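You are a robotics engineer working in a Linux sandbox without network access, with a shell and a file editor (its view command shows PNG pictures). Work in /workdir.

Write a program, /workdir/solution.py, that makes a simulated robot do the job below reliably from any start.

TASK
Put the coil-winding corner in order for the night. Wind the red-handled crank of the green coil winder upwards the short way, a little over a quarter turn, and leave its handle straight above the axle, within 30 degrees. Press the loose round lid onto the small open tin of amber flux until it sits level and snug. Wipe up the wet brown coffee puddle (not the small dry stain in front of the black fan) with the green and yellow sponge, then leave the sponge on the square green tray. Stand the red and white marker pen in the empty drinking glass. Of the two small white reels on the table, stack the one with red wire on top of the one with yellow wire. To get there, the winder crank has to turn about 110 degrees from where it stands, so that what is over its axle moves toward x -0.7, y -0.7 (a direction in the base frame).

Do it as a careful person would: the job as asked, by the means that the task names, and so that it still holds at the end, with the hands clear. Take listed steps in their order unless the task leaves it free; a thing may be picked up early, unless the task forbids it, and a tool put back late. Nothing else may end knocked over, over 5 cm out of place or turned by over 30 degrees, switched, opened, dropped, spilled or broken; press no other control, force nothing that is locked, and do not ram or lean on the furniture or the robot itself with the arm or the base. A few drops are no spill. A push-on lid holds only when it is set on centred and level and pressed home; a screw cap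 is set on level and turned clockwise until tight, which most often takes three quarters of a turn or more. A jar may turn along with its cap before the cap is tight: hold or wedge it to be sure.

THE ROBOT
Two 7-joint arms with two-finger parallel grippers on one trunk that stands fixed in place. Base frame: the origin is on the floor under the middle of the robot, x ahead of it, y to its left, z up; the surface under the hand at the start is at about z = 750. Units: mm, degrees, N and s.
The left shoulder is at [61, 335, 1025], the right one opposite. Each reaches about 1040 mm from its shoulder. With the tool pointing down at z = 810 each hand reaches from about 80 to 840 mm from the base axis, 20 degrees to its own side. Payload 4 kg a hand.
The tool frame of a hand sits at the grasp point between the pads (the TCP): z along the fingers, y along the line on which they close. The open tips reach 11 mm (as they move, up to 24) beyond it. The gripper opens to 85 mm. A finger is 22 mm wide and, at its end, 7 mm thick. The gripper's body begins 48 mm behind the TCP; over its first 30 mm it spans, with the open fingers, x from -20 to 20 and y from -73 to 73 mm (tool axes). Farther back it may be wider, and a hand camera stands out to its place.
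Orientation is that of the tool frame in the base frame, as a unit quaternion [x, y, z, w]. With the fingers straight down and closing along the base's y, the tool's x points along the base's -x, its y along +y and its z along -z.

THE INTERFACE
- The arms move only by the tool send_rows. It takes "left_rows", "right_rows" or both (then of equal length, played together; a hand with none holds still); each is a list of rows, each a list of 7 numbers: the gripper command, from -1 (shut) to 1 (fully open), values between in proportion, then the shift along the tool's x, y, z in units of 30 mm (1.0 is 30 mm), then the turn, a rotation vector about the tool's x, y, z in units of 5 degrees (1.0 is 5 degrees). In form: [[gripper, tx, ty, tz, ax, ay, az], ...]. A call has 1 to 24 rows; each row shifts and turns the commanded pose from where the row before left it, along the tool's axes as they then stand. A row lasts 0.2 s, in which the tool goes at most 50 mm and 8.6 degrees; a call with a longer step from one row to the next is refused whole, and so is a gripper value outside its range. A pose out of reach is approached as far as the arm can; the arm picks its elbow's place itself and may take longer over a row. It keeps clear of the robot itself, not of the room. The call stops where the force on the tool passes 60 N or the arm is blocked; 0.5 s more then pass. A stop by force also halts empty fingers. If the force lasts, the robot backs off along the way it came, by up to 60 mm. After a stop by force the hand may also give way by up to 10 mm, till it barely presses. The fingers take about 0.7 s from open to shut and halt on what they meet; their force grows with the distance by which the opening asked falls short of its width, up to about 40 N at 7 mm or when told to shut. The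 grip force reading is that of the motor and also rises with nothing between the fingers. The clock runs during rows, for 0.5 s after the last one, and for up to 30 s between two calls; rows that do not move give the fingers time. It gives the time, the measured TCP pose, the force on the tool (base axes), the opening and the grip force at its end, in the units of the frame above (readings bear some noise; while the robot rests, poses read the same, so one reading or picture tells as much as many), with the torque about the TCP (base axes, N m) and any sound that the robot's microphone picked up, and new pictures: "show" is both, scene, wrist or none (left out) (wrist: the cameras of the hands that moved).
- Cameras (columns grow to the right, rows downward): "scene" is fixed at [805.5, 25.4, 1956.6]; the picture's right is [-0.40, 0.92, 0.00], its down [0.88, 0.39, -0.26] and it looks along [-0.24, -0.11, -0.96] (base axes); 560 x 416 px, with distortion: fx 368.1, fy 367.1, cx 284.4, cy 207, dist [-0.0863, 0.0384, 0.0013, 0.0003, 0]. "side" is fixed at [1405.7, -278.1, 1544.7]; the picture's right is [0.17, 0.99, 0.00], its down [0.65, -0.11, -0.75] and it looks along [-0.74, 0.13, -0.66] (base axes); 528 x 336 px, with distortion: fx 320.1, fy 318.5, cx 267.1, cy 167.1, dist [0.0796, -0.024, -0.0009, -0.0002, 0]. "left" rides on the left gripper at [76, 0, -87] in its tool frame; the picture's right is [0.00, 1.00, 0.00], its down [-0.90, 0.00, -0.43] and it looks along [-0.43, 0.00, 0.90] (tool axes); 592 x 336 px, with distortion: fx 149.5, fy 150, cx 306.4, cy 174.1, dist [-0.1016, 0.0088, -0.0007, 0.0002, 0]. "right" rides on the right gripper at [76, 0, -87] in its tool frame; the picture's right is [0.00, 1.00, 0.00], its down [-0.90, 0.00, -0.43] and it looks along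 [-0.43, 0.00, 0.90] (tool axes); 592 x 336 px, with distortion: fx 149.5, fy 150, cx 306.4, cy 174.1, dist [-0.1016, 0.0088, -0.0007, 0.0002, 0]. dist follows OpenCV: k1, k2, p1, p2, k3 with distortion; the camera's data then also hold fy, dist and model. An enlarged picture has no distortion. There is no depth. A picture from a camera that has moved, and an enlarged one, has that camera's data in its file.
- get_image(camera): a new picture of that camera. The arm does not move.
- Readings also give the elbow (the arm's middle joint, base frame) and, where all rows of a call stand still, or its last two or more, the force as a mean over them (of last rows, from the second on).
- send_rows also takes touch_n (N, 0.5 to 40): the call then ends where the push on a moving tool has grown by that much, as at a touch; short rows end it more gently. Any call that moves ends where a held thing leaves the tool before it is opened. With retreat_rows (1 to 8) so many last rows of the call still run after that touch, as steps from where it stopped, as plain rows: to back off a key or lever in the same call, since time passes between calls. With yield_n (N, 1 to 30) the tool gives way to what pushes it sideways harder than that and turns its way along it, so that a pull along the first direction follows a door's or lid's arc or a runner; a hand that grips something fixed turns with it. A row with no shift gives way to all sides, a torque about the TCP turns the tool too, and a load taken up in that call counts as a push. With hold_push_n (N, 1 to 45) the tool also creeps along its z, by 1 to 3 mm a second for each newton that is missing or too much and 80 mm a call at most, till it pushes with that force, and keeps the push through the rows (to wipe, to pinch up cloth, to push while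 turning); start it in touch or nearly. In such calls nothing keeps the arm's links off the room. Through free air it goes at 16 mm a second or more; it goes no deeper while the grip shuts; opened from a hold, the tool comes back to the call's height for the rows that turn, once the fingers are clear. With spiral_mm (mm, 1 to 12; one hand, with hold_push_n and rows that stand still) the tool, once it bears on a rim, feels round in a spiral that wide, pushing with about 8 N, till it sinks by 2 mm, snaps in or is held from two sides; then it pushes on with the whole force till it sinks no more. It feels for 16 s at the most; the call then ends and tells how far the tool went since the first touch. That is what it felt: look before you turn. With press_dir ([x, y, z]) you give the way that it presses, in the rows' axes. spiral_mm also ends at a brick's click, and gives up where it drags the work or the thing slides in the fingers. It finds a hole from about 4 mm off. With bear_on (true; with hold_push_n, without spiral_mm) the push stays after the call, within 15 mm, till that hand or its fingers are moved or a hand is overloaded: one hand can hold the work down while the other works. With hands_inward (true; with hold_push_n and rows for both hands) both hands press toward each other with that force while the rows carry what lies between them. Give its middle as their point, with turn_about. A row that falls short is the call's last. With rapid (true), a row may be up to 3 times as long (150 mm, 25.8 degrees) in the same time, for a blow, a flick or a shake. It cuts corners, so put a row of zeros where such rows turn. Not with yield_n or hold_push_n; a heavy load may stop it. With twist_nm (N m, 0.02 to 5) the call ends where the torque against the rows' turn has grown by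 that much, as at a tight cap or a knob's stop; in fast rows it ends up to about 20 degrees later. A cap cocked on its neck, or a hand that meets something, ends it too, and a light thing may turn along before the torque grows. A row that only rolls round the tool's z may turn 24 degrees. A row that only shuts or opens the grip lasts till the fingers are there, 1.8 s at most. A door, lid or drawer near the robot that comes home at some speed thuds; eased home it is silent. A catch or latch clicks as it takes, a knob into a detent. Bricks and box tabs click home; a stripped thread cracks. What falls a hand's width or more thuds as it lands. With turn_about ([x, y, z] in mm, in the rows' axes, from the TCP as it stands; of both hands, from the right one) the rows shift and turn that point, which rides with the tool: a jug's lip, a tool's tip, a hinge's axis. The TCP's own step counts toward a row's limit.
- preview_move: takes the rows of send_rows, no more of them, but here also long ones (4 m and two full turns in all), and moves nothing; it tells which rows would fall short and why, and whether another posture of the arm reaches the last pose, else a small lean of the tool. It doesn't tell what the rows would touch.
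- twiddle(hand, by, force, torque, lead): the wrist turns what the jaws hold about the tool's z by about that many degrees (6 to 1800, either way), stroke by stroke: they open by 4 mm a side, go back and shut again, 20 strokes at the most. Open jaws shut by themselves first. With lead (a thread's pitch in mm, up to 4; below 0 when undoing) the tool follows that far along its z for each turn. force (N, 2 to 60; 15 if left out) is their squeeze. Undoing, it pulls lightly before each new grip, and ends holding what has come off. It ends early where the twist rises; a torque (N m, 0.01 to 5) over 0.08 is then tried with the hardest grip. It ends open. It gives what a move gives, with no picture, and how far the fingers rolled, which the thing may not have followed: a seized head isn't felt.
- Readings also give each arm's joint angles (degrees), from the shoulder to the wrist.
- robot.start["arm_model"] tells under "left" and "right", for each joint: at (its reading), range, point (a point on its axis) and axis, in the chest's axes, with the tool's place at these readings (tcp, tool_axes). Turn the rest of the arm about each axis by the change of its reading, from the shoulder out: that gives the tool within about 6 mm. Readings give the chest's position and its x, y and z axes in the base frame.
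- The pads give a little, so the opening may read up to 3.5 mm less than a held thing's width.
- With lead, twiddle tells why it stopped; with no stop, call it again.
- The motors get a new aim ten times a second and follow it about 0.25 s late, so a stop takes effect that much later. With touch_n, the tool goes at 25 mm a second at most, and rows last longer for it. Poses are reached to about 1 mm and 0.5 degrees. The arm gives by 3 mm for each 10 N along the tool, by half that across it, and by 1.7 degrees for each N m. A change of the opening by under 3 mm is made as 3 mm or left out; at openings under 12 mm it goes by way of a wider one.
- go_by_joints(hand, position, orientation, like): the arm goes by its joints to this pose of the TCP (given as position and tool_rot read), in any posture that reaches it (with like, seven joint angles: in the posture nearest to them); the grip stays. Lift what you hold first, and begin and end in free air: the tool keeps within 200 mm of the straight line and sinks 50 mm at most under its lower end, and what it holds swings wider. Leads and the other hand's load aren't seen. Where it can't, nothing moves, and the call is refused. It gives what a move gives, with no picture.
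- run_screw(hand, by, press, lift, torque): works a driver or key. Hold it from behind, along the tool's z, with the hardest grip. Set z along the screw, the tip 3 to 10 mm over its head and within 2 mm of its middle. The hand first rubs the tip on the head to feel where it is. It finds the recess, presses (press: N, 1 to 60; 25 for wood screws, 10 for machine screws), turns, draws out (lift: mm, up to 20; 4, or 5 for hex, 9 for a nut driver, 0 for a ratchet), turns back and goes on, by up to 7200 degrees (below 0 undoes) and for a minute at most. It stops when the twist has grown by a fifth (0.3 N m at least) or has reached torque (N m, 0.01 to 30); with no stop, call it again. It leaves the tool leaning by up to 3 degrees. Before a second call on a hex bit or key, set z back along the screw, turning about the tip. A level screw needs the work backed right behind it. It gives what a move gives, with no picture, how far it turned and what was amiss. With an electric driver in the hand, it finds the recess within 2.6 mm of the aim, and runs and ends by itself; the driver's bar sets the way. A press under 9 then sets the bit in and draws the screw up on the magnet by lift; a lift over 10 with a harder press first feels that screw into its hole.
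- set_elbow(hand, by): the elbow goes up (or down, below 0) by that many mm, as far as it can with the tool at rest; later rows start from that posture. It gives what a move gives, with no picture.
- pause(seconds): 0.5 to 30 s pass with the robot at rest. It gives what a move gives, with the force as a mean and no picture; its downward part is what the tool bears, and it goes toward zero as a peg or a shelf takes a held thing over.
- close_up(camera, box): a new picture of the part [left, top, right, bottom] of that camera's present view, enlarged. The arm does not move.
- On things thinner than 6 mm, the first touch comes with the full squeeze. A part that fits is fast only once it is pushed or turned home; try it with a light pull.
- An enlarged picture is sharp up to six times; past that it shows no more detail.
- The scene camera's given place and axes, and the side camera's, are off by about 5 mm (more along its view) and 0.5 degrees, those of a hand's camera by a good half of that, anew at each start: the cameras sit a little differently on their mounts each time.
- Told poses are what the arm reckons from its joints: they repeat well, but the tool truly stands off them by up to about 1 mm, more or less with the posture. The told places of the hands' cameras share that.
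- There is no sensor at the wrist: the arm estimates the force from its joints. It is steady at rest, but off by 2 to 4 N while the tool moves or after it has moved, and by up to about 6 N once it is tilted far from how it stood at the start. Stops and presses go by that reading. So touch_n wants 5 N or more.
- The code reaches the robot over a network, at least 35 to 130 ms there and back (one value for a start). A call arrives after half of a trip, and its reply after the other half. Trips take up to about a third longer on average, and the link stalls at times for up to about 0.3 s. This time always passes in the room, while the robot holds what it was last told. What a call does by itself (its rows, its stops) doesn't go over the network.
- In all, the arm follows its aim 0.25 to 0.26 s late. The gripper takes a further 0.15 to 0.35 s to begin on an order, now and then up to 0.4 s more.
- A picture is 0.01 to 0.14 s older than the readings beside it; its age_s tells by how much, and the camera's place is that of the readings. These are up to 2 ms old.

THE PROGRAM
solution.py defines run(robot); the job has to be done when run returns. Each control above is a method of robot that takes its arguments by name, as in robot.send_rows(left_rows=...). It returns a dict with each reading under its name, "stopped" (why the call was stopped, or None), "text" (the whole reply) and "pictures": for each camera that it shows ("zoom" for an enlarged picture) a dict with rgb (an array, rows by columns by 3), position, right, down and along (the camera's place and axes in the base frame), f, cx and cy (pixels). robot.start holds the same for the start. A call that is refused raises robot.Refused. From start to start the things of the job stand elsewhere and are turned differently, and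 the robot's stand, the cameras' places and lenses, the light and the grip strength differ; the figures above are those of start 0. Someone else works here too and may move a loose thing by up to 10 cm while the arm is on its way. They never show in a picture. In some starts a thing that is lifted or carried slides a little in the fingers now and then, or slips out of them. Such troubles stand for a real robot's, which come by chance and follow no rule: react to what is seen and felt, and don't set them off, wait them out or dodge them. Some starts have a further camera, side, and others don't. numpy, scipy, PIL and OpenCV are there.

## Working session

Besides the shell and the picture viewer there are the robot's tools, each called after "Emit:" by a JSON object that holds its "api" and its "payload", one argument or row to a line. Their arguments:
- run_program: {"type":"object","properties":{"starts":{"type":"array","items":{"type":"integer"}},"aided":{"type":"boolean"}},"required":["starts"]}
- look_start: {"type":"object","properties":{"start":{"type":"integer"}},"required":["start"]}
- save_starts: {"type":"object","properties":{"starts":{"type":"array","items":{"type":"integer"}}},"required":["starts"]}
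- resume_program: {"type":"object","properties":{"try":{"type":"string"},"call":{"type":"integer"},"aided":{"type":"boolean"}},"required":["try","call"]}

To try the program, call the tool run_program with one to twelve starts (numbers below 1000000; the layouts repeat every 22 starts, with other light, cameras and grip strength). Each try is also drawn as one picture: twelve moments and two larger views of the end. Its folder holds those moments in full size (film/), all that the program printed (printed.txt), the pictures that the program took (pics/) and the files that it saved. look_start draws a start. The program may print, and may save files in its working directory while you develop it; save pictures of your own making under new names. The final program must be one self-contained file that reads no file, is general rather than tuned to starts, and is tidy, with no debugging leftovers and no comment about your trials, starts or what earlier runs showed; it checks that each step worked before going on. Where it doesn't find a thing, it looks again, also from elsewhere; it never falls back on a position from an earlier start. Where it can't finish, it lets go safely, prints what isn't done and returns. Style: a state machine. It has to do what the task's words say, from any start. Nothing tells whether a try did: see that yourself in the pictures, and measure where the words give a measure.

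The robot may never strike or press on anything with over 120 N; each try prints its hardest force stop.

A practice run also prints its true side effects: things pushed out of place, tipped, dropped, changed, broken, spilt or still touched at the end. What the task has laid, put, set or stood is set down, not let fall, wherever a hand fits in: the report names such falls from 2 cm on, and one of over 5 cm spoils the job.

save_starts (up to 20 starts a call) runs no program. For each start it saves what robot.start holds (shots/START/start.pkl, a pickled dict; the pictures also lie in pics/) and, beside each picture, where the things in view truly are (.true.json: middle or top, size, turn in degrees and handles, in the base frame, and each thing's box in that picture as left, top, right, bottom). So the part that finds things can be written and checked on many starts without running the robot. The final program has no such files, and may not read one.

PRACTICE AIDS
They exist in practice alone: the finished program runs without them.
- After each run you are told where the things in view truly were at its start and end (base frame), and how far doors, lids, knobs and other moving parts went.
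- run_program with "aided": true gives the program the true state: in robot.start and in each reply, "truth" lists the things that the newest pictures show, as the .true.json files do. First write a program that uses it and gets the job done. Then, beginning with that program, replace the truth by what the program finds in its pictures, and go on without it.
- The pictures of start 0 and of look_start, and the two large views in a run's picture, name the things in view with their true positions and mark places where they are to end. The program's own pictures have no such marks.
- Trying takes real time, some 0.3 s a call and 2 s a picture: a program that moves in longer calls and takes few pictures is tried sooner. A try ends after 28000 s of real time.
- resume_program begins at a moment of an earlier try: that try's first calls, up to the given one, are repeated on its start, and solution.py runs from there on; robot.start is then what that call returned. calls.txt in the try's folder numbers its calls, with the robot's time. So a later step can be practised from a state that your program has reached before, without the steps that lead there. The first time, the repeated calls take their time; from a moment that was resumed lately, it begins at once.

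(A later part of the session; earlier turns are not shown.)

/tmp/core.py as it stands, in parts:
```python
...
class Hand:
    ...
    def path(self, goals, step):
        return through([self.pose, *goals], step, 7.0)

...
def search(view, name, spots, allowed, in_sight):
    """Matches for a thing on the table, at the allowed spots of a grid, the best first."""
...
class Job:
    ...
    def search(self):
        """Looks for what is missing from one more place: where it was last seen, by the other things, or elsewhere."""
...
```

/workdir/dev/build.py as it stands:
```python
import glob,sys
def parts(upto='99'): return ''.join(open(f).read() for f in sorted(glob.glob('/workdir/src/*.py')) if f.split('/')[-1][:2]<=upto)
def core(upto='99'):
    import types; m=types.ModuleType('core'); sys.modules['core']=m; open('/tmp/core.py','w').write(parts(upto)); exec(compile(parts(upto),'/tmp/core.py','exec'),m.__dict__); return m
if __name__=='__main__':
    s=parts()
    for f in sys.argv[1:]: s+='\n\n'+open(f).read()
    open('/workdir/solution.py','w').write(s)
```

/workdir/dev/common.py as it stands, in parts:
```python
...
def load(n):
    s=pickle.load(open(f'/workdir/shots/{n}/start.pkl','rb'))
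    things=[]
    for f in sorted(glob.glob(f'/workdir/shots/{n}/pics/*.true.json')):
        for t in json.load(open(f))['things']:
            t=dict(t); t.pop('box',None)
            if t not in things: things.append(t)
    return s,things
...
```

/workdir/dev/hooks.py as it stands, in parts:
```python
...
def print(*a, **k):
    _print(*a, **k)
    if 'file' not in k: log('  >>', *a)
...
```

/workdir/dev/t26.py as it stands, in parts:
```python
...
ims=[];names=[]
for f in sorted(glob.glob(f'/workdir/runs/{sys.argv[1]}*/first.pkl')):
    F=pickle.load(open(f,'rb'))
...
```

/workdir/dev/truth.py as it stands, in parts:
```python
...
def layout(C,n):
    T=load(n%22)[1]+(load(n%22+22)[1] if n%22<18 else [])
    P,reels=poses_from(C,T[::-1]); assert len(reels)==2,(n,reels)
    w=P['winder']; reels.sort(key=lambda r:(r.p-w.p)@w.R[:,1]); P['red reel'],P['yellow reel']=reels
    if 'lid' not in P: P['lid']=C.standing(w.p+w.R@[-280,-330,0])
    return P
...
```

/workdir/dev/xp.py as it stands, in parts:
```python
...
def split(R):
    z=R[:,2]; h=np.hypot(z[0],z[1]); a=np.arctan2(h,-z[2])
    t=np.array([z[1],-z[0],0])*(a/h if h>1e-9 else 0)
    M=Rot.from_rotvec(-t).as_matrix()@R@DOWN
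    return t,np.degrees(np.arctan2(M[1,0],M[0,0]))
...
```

View /workdir/runs/026_start2200/film.png

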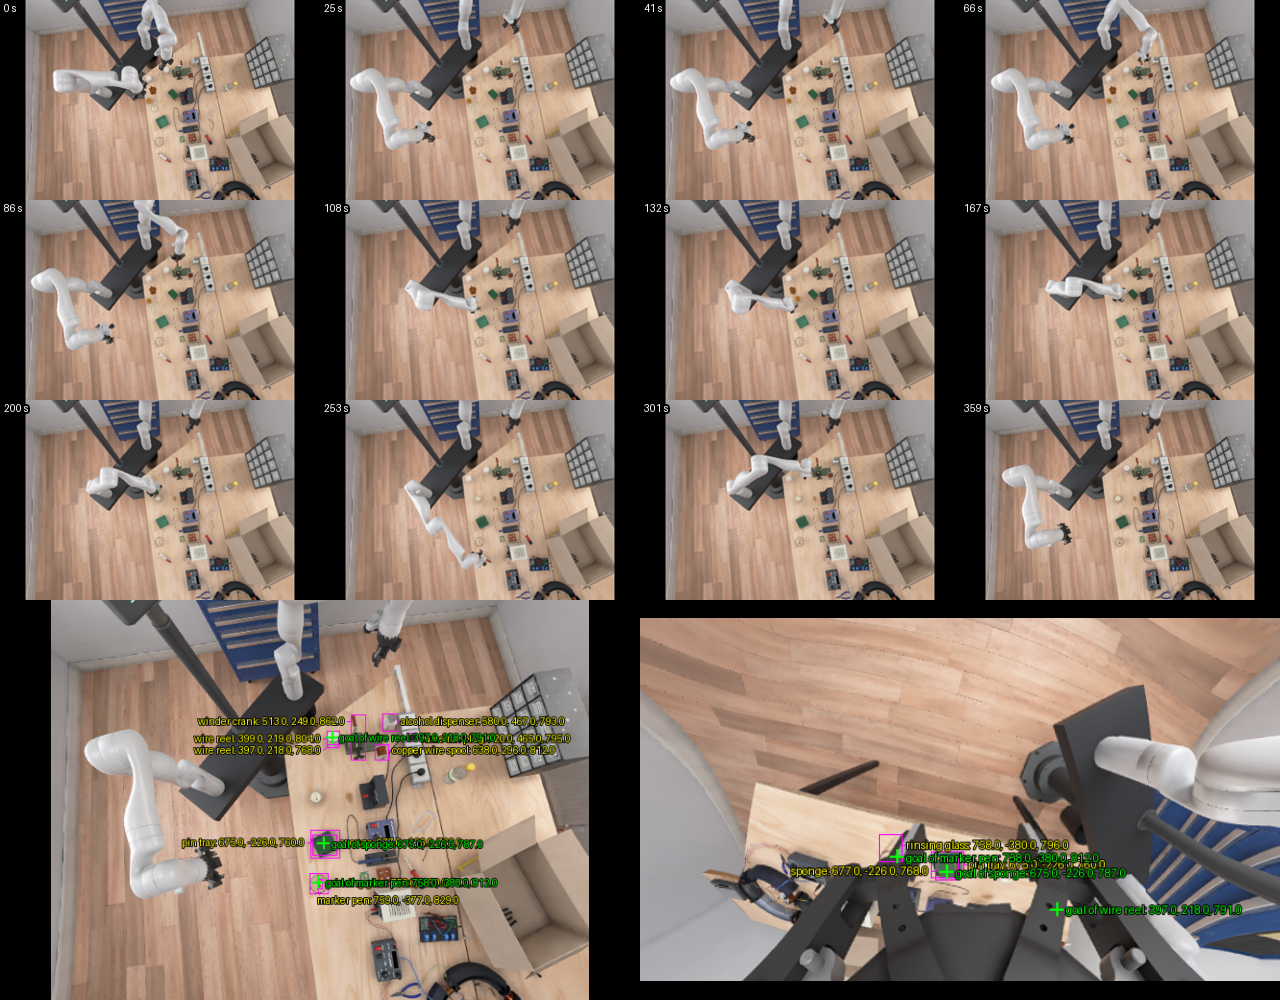

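```bash
cd /workdir/dev; cat ../runs/026_start2200/pics/304_zoom.json; ls ../shots/0 ../shots/0/pics | head -20; python3 - <<'EOF'
import json
d=json.load(open('/workdir/shots/0/pics/000_scene.true.json')) if __import__('os').path.exists('/workdir/shots/0/pics/000_scene.true.json') else None
print(str(d)[:900])
EOF
cat truth.py | head -40
```

```text
{"position": [676.4, -218.5, 1971.8], "right": [0.8043, 0.5942, 0.0], "down": [0.586, -0.7931, -0.1662], "along": [-0.0987, 0.1337, -0.9861], "f": 672.0, "cx": 617.2, "cy": 561.0, "age_s": 0.023}../shots/0:
pics
start.pkl

../shots/0/pics:
000_left.json
000_left.png
000_left.true.json
000_right.json
000_right.png
000_right.true.json
000_scene.json
000_scene.png
000_scene.true.json
000_side.json
000_side.png
000_side.true.json
{'time_s': 0.0, 'things': [{'name': 'winder crank', 'centre': [525.0, 261.0, 839.0], 'handles': [[488.0, 347.0, 827.0]], 'moves': 'turns', 'axis': [0.71, -0.71, 0.0], 'pivot': [502.0, 262.0, 845.0], 'now': 70.0, 'shut_open': [0.0, 360.0], 'box': [358, 239, 424, 266]}, {'name': 'flux tin', 'centre': [451.0, -140.0, 761.0], 'size': [54.0, 54.0, 22.0], 'yaw': -33.0, 'tilt': 0, 'foot_top_z': [750.0, 772.0], 'box': [271, 182, 286, 199]}, {'name': 'sponge', 'centre': [601.0, 54.0, 766.0], 'corners': [[651.0, 74.0, 753.0], [564.0, 93.0, 753.0], [551.0, 34.0, 767.0], [638.0, 15.0, 779.0]], 'top_z': 782.0, 'box': [298, 236, 330, 270]}, {'name': 'pin tray', 'centre': [676.0, -225.0, 760.0], 'size': [100.0, 100.0, 20.0], 'yaw': -116.0, 'tilt': 0, 'foot_top_z': [750.0, 770.0], 'box': [206, 219, 249, 261]}, {'name': 'marker pen', 'centre': [890.0, -480.0, 759.0], 'size': [135.0, 20.0, 18.0], 'yaw': 2
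"""bench from the truth"""
from lay import *
import build
RED={0:0,1:1,2:0,3:1}
class BoxClutter:
    def __init__(s,C,w):
        B=C.block
        s.C=C; s.solids=[C.solid_at(w,b) for b in (B((-10,-335,0),(100,-205,34)),B((38,-335,0),(80,-205,158)),B((-22,-510,0),(110,-400,88)),B((-80,-600,0),(110,-550,52)),B((172,62,0),(228,118,85)),B((-90,-575,0),(-70,-340,8)))]
    def distance(s,P): return np.min([s.C.solid_distance(b,P) for b in s.solids],0)
def poses_from(C,T,old=None):
    P={}; reels=[]
    for t in T:
        n=t['name']; c=t['centre']
        if n=='winder crank':
            v=-np.array(t['axis']); P['winder']=C.standing(t['pivot'],C.heading(v)-90); P['crank']=180-t['now']
        elif n=='wire reel':
            if not any(np.linalg.norm(np.array(c)-r.p-[0,0,18])<3 for r in reels): reels.append(C.standing(c,0,c[2]-18))
        elif n=='sponge':
            k=np.array(t['corners'])[:,:2]; e=max((k[0]-k[1],k[1]-k[2]),key=np.linalg.norm); P['sponge']=C.standing(c,C.heading(e),c[2]-16)
        else:
            m={'flux tin':'tin','flux tin lid':'lid','pin tray':'tray','marker pen':'pen','rinsing glass':'glass'}.get(n)
            if m: P[m]=C.standing(c,t['yaw'],t['foot_top_z'][0])
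    return P,reels
def layout(C,n):
    T=load(n%22)[1]+(load(n%22+22)[1] if n%22<18 else [])
    P,reels=poses_from(C,T[::-1]); assert len(reels)==2,(n,reels)
    w=P['winder']; reels.sort(key=lambda r:(r.p-w.p)@w.R[:,1]); P['red reel'],P['yellow reel']=reels
    if 'lid' not in P: P['lid']=C.standing(w.p+w.R@[-280,-330,0])
    return P
def make_bench(C,n):
    P=layout(C,n); b=C.Bench([[60,335,0],[60,-335,0]]); b.crank=P.pop('crank'); b.poses=P; b.clutter=BoxClutter(C,P['winder']); return b
class FakeRobot:
    def __init__(s,st): s.start=st
```

```bash
cd /workdir/dev; cat > endview.py <<'EOF'
"""python3 endview.py RUN [all]: top-down views of the work area from the first and the last scene survey of each try"""
import sys, glob, json, re, numpy as np, cv2, build, truth
C = build.core()
def surveys(d):
    out, cur = [], []
    for f in sorted(glob.glob(d + '/pics/*_zoom.json')):
        j = json.load(open(f))
        if j['position'][2] > 1700 and j['f'] < 1300: cur.append((f, j))
        elif cur: out.append(cur); cur = []
    return [s for s in out + [cur] if len(s) >= 3]
def ortho(s, w, step=1.6):
    u, v = np.meshgrid(np.arange(-370, 130, step), np.arange(-900, 150, step), indexing='ij')
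    P = w.p + u[..., None] * w.R[:, 0] + v[..., None] * w.R[:, 1] + [0, 0, 12]
    out = np.zeros(u.shape + (3,), np.uint8)
    for f, j in s:
        im = cv2.imread(f[:-4] + 'png'); L = (P - j['position']) @ np.array([j['right'], j['down'], j['along']]).T
        x, y = (j['cx'] + j['f'] * L[..., 0] / L[..., 2]).astype('f'), (j['cy'] + j['f'] * L[..., 1] / L[..., 2]).astype('f')
        ok = (x > 1) & (y > 1) & (x < im.shape[1] - 2) & (y < im.shape[0] - 2)
        out[ok] = cv2.remap(im, x, y, cv2.INTER_CUBIC)[ok]
    return out
tiles = []
for d in sorted(glob.glob(f'/workdir/runs/{sys.argv[1]}*')):
    n = int(re.search(r'start(\d+)', d)[1]); w = truth.layout(C, n)['winder']; S = surveys(d)
    for s in (S if len(sys.argv) > 2 else S[-1:]):
        t = ortho(s, w); cv2.putText(t, f"{n} {s[0][0].split('/')[-1][:3]}", (4, 16), 0, 0.55, (0, 255, 255), 2); tiles.append(t)
while len(tiles) % 2: tiles.append(0 * tiles[0])
cv2.imwrite('/workdir/view/z.png', np.vstack([np.hstack(tiles[i:i + 2]) for i in range(0, len(tiles), 2)]))
EOF
python3 endview.py 026_start2200 all
```

```text
(no output)
```

View /workdir/view/z.png

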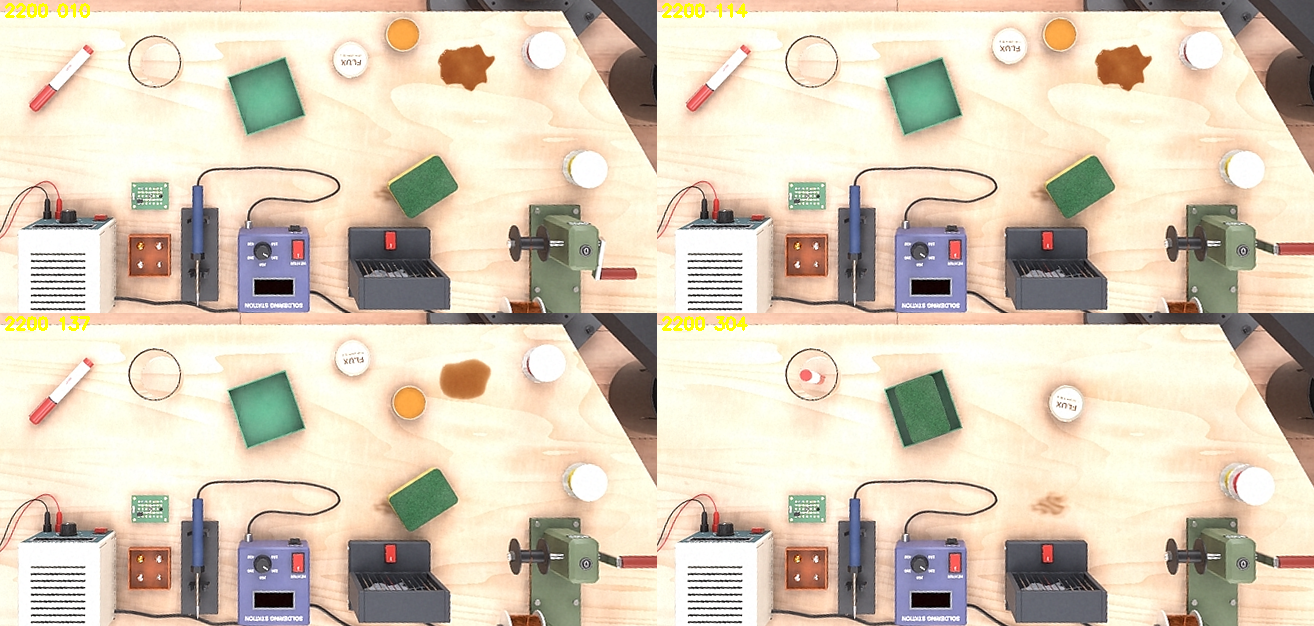

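```bash
cd /workdir/runs/026_start2200; python3 - <<'EOF'
import glob, json, cv2, numpy as np
T=[]
for f in sorted(glob.glob('pics/*_zoom.json')):
    k=int(f[5:8]); j=json.load(open(f))
    if 95<=k<=175 and j['position'][2]<1700:
        print(k,j['position'],round(j['f']))
        im=cv2.imread(f[:-4]+'png'); im=cv2.resize(im,(420,238)); cv2.putText(im,str(k),(4,18),0,0.7,(0,255,255),2); T.append(im)
while len(T)%3: T.append(0*T[0])
cv2.imwrite('/workdir/view/z.png',np.vstack([np.hstack(T[i:i+3]) for i in range(0,len(T),3)]))
EOF
```

```text
98 [494.1, -104.8, 945.9] 806
101 [496.4, -104.1, 894.4] 641
107 [495.3, -105.3, 881.1] 587
125 [452.1, -143.6, 946.2] 801
127 [453.4, -144.4, 894.8] 637
150 [490.4, -110.7, 944.8] 771
152 [490.4, -111.3, 894.8] 616
157 [493.0, -112.1, 880.6] 583
161 [505.8, -63.0, 912.5] 416
164 [506.9, 6.1, 900.3] 573
165 [506.9, 6.3, 900.6] 584
174 [507.2, 7.3, 951.6] 725
```

View /workdir/view/z.png

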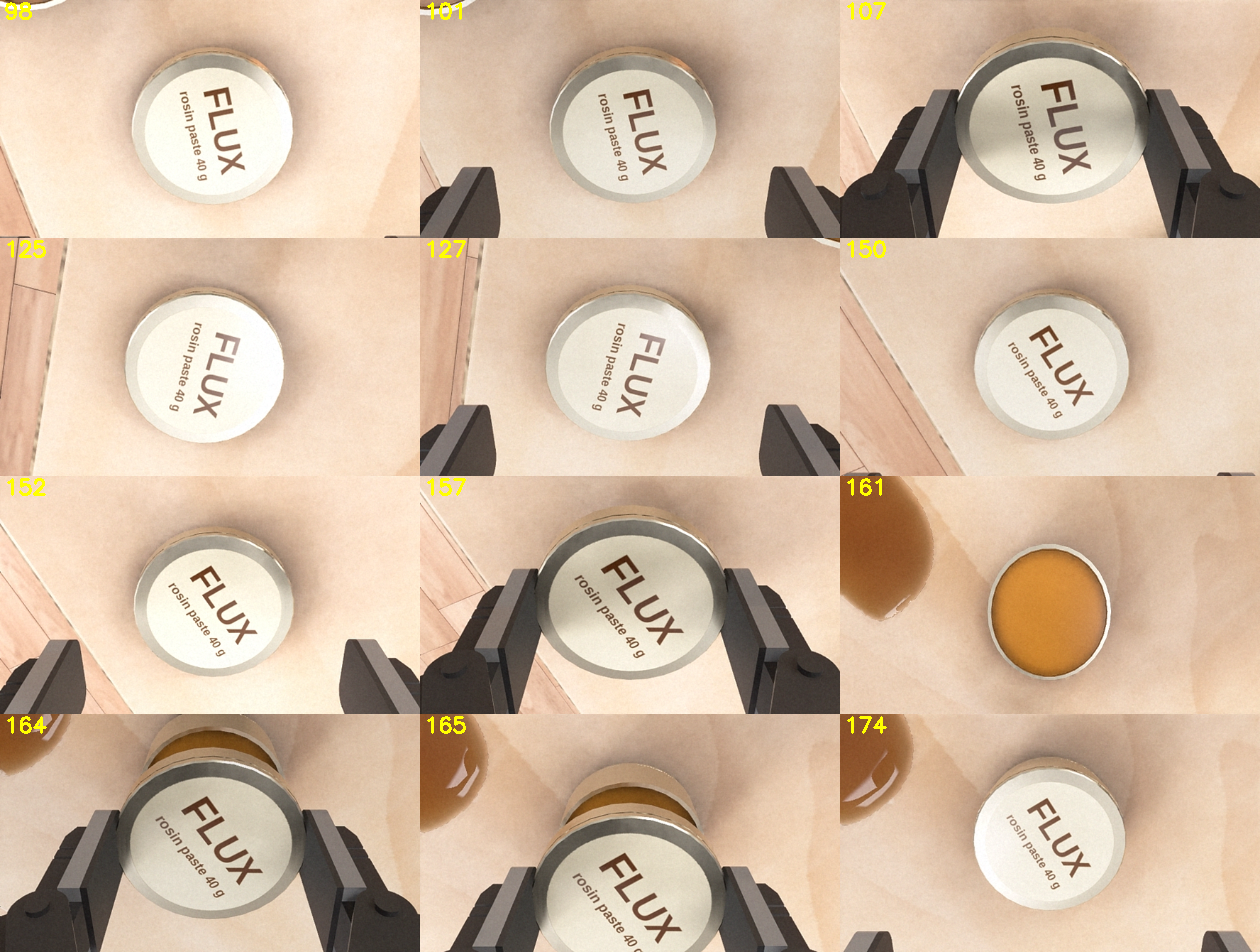

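```bash
cd /workdir; cat > solution.py <<'EOF'
def run(robot):
    r = robot.get_image(camera="side" if "side" in robot.start.get("pictures", {}) else "right")
    print(r.get("t"), robot.start.get("right_position"), robot.start.get("right_grip_width"), robot.start.get("stopped"))
    print([(t["name"], t["centre"]) for t in r["truth"] if "flux" in t["name"]])
EOF
```

```text
(no output)
```

Emit:
{"api": "resume_program", "payload": {
  "try": "026_start2200",
  "call": 109,
  "aided": true
}}

```text
start 2200: the program ran to its end; ended at 130 s after 1 calls; force stops 0; side effects: sponge was laid on the spill, not wiped over it; picture: runs/027_start2200/film.png
truly, at the start (base frame, mm): winder crank middle [525.0, 261.0, 839.0], turned to 70.0 degrees (shut 0.0, open 360.0); flux tin middle [451.0, -140.0, 761.0], turned -33.0 degrees; sponge middle [601.0, 54.0, 766.0]; pin tray middle [676.0, -225.0, 760.0], turned -116.0 degrees; marker pen middle [890.0, -480.0, 759.0], turned 2.0 degrees; rinsing glass middle [758.0, -380.0, 796.0], turned 26.0 degrees; wire reel middle [310.0, 38.0, 768.0], turned -20.0 degrees; wire reel middle [397.0, 218.0, 768.0], turned 58.0 degrees; counter reset button middle [505.0, 265.0, 876.0], slid to -0.0 (shut 0.0, open 2.0); copper wire spool middle [638.0, 296.0, 812.0], turned to 0.0 degrees (shut 0.0, open 360.0); fan rotor middle [733.0, 111.0, 842.0], turned to 0.0 degrees (shut 0.0, open 360.0); flux tin lid middle [537.0, -169.0, 754.0], turned -45.0 degrees; fume fan middle [725.0, 103.0, 829.0], turned -45.0 degrees; fume fan cord middle [699.0, 313.0, 762.0]; alcohol dispenser middle [580.0, 467.0, 793.0], turned -45.0 degrees
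truly, at the end (base frame, mm): winder crank middle [513.0, 249.0, 862.0], turned to 181.9 degrees (shut 0.0, open 360.0); flux tin middle [507.0, -70.0, 761.0], turned -28.0 degrees; sponge middle [601.0, 54.0, 766.0]; pin tray middle [676.0, -225.0, 760.0], turned -116.0 degrees; marker pen middle [890.0, -480.0, 759.0], turned 2.0 degrees; rinsing glass middle [758.0, -380.0, 796.0], turned 26.0 degrees; wire reel middle [310.0, 38.0, 768.0], turned -20.0 degrees; wire reel middle [397.0, 218.0, 768.0], turned 58.0 degrees; flux tin lid middle [519.0, -183.0, 754.0], turned -45.0 degrees; soldering iron cord middle [768.0, -115.0, 757.0]; fume fan switch middle [698.0, 76.0, 780.0], turned to 8.0 degrees (shut 8.0, open -8.0); soldering station heater switch middle [807.0, -25.0, 829.0], turned to 8.0 degrees (shut 8.0, open -8.0); counter reset button middle [505.0, 265.0, 876.0], slid to -0.0 (shut 0.0, open 2.0); alcohol dispenser middle [580.0, 467.0, 793.0], turned -45.0 degrees; heat dial middle [846.0, -61.0, 834.0], turned to -60.0 degrees (shut -120.0, open 120.0); fume fan middle [725.0, 103.0, 829.0], turned -45.0 degrees
truly, parts that move: winder crank turns from 0 (shut) to 360 (open) degrees: 70 at the start, 70 to 181.9 on the way, 181.9 at the end; counter reset button slides from 0 (shut) to 2 (open) mm: -0 at the start, -0 to -0 on the way, -0 at the end; copper wire spool turns from 0 (shut) to 360 (open) degrees: 0 at the start, 0 to 26.2 on the way, 26.2 at the end; fan rotor turns from 0 (shut) to 360 (open) degrees: 0 at the start, 0 to 0 on the way, 0 at the end; soldering station heater switch turns from 8 (shut) to -8 (open) degrees: 8 at the start, 8 to 8 on the way, 8 at the end; heat dial turns from -120 (shut) to 120 (open) degrees: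 -60 at the start, -60 to -60 on the way, -60 at the end; fume fan switch turns from 8 (shut) to -8 (open) degrees: 8 at the start, 8 to 8 on the way, 8 at the end
None [519.3, -182.7, 770.1] 74.5 None
[('flux tin', [507.0, -70.0, 761.0]), ('flux tin lid', [519.0, -183.0, 754.0])]
```

Emit:
{"api": "resume_program", "payload": {
  "try": "026_start2200",
  "call": 108,
  "aided": true
}}

```text
start 2200: the program ran to its end; ended at 127 s after 1 calls; force stops 0; side effects: sponge was laid on the spill, not wiped over it; picture: runs/028_start2200/film.png
truly, at the start (base frame, mm): winder crank middle [525.0, 261.0, 839.0], turned to 70.0 degrees (shut 0.0, open 360.0); flux tin middle [451.0, -140.0, 761.0], turned -33.0 degrees; sponge middle [601.0, 54.0, 766.0]; pin tray middle [676.0, -225.0, 760.0], turned -116.0 degrees; marker pen middle [890.0, -480.0, 759.0], turned 2.0 degrees; rinsing glass middle [758.0, -380.0, 796.0], turned 26.0 degrees; wire reel middle [310.0, 38.0, 768.0], turned -20.0 degrees; wire reel middle [397.0, 218.0, 768.0], turned 58.0 degrees; counter reset button middle [505.0, 265.0, 876.0], slid to -0.0 (shut 0.0, open 2.0); copper wire spool middle [638.0, 296.0, 812.0], turned to 0.0 degrees (shut 0.0, open 360.0); fan rotor middle [733.0, 111.0, 842.0], turned to 0.0 degrees (shut 0.0, open 360.0); flux tin lid middle [537.0, -169.0, 754.0], turned -45.0 degrees; fume fan middle [725.0, 103.0, 829.0], turned -45.0 degrees; fume fan cord middle [699.0, 313.0, 762.0]; alcohol dispenser middle [580.0, 467.0, 793.0], turned -45.0 degrees
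truly, at the end (base frame, mm): winder crank middle [513.0, 249.0, 862.0], turned to 181.9 degrees (shut 0.0, open 360.0); flux tin middle [507.0, -70.0, 761.0], turned -28.0 degrees; sponge middle [601.0, 54.0, 766.0]; pin tray middle [676.0, -225.0, 760.0], turned -116.0 degrees; marker pen middle [890.0, -480.0, 759.0], turned 2.0 degrees; rinsing glass middle [758.0, -380.0, 796.0], turned 26.0 degrees; wire reel middle [310.0, 38.0, 768.0], turned -20.0 degrees; wire reel middle [397.0, 218.0, 768.0], turned 58.0 degrees; flux tin lid middle [519.0, -183.0, 754.0], turned -45.0 degrees; soldering iron cord middle [768.0, -115.0, 757.0]; fume fan switch middle [698.0, 76.0, 780.0], turned to 8.0 degrees (shut 8.0, open -8.0); soldering station heater switch middle [807.0, -25.0, 829.0], turned to 8.0 degrees (shut 8.0, open -8.0); counter reset button middle [505.0, 265.0, 876.0], slid to -0.0 (shut 0.0, open 2.0); heat dial middle [846.0, -61.0, 834.0], turned to -60.0 degrees (shut -120.0, open 120.0); alcohol dispenser middle [580.0, 467.0, 793.0], turned -45.0 degrees; fume fan middle [725.0, 103.0, 829.0], turned -45.0 degrees
truly, parts that move: winder crank turns from 0 (shut) to 360 (open) degrees: 70 at the start, 70 to 181.9 on the way, 181.9 at the end; counter reset button slides from 0 (shut) to 2 (open) mm: -0 at the start, -0 to -0 on the way, -0 at the end; copper wire spool turns from 0 (shut) to 360 (open) degrees: 0 at the start, 0 to 26.2 on the way, 26.2 at the end; fan rotor turns from 0 (shut) to 360 (open) degrees: 0 at the start, 0 to 0 on the way, 0 at the end; soldering station heater switch turns from 8 (shut) to -8 (open) degrees: 8 at the start, 8 to 8 on the way, 8 at the end; heat dial turns from -120 (shut) to 120 (open) degrees: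 -60 at the start, -60 to -60 on the way, -60 at the end; fume fan switch turns from 8 (shut) to -8 (open) degrees: 8 at the start, 8 to 8 on the way, 8 at the end
None [519.0, -183.5, 804.8] 74.5 None
[('flux tin', [507.0, -70.0, 761.0]), ('flux tin lid', [519.0, -183.0, 754.0])]
```

```bash
cd /workdir/dev; python3 build.py; md5sum ../solution.py; sed -i 's/np.arange(-370, 130, step), np.arange(-900, 150, step)/np.arange(-370, 130, step), np.arange(-900, 170, step)/; s/step=1.6/step=1.75/' endview.py; python3 endview.py 026
```

```text
b96e568ff16cd82ca4e4bd5dde78f280  ../solution.py
```

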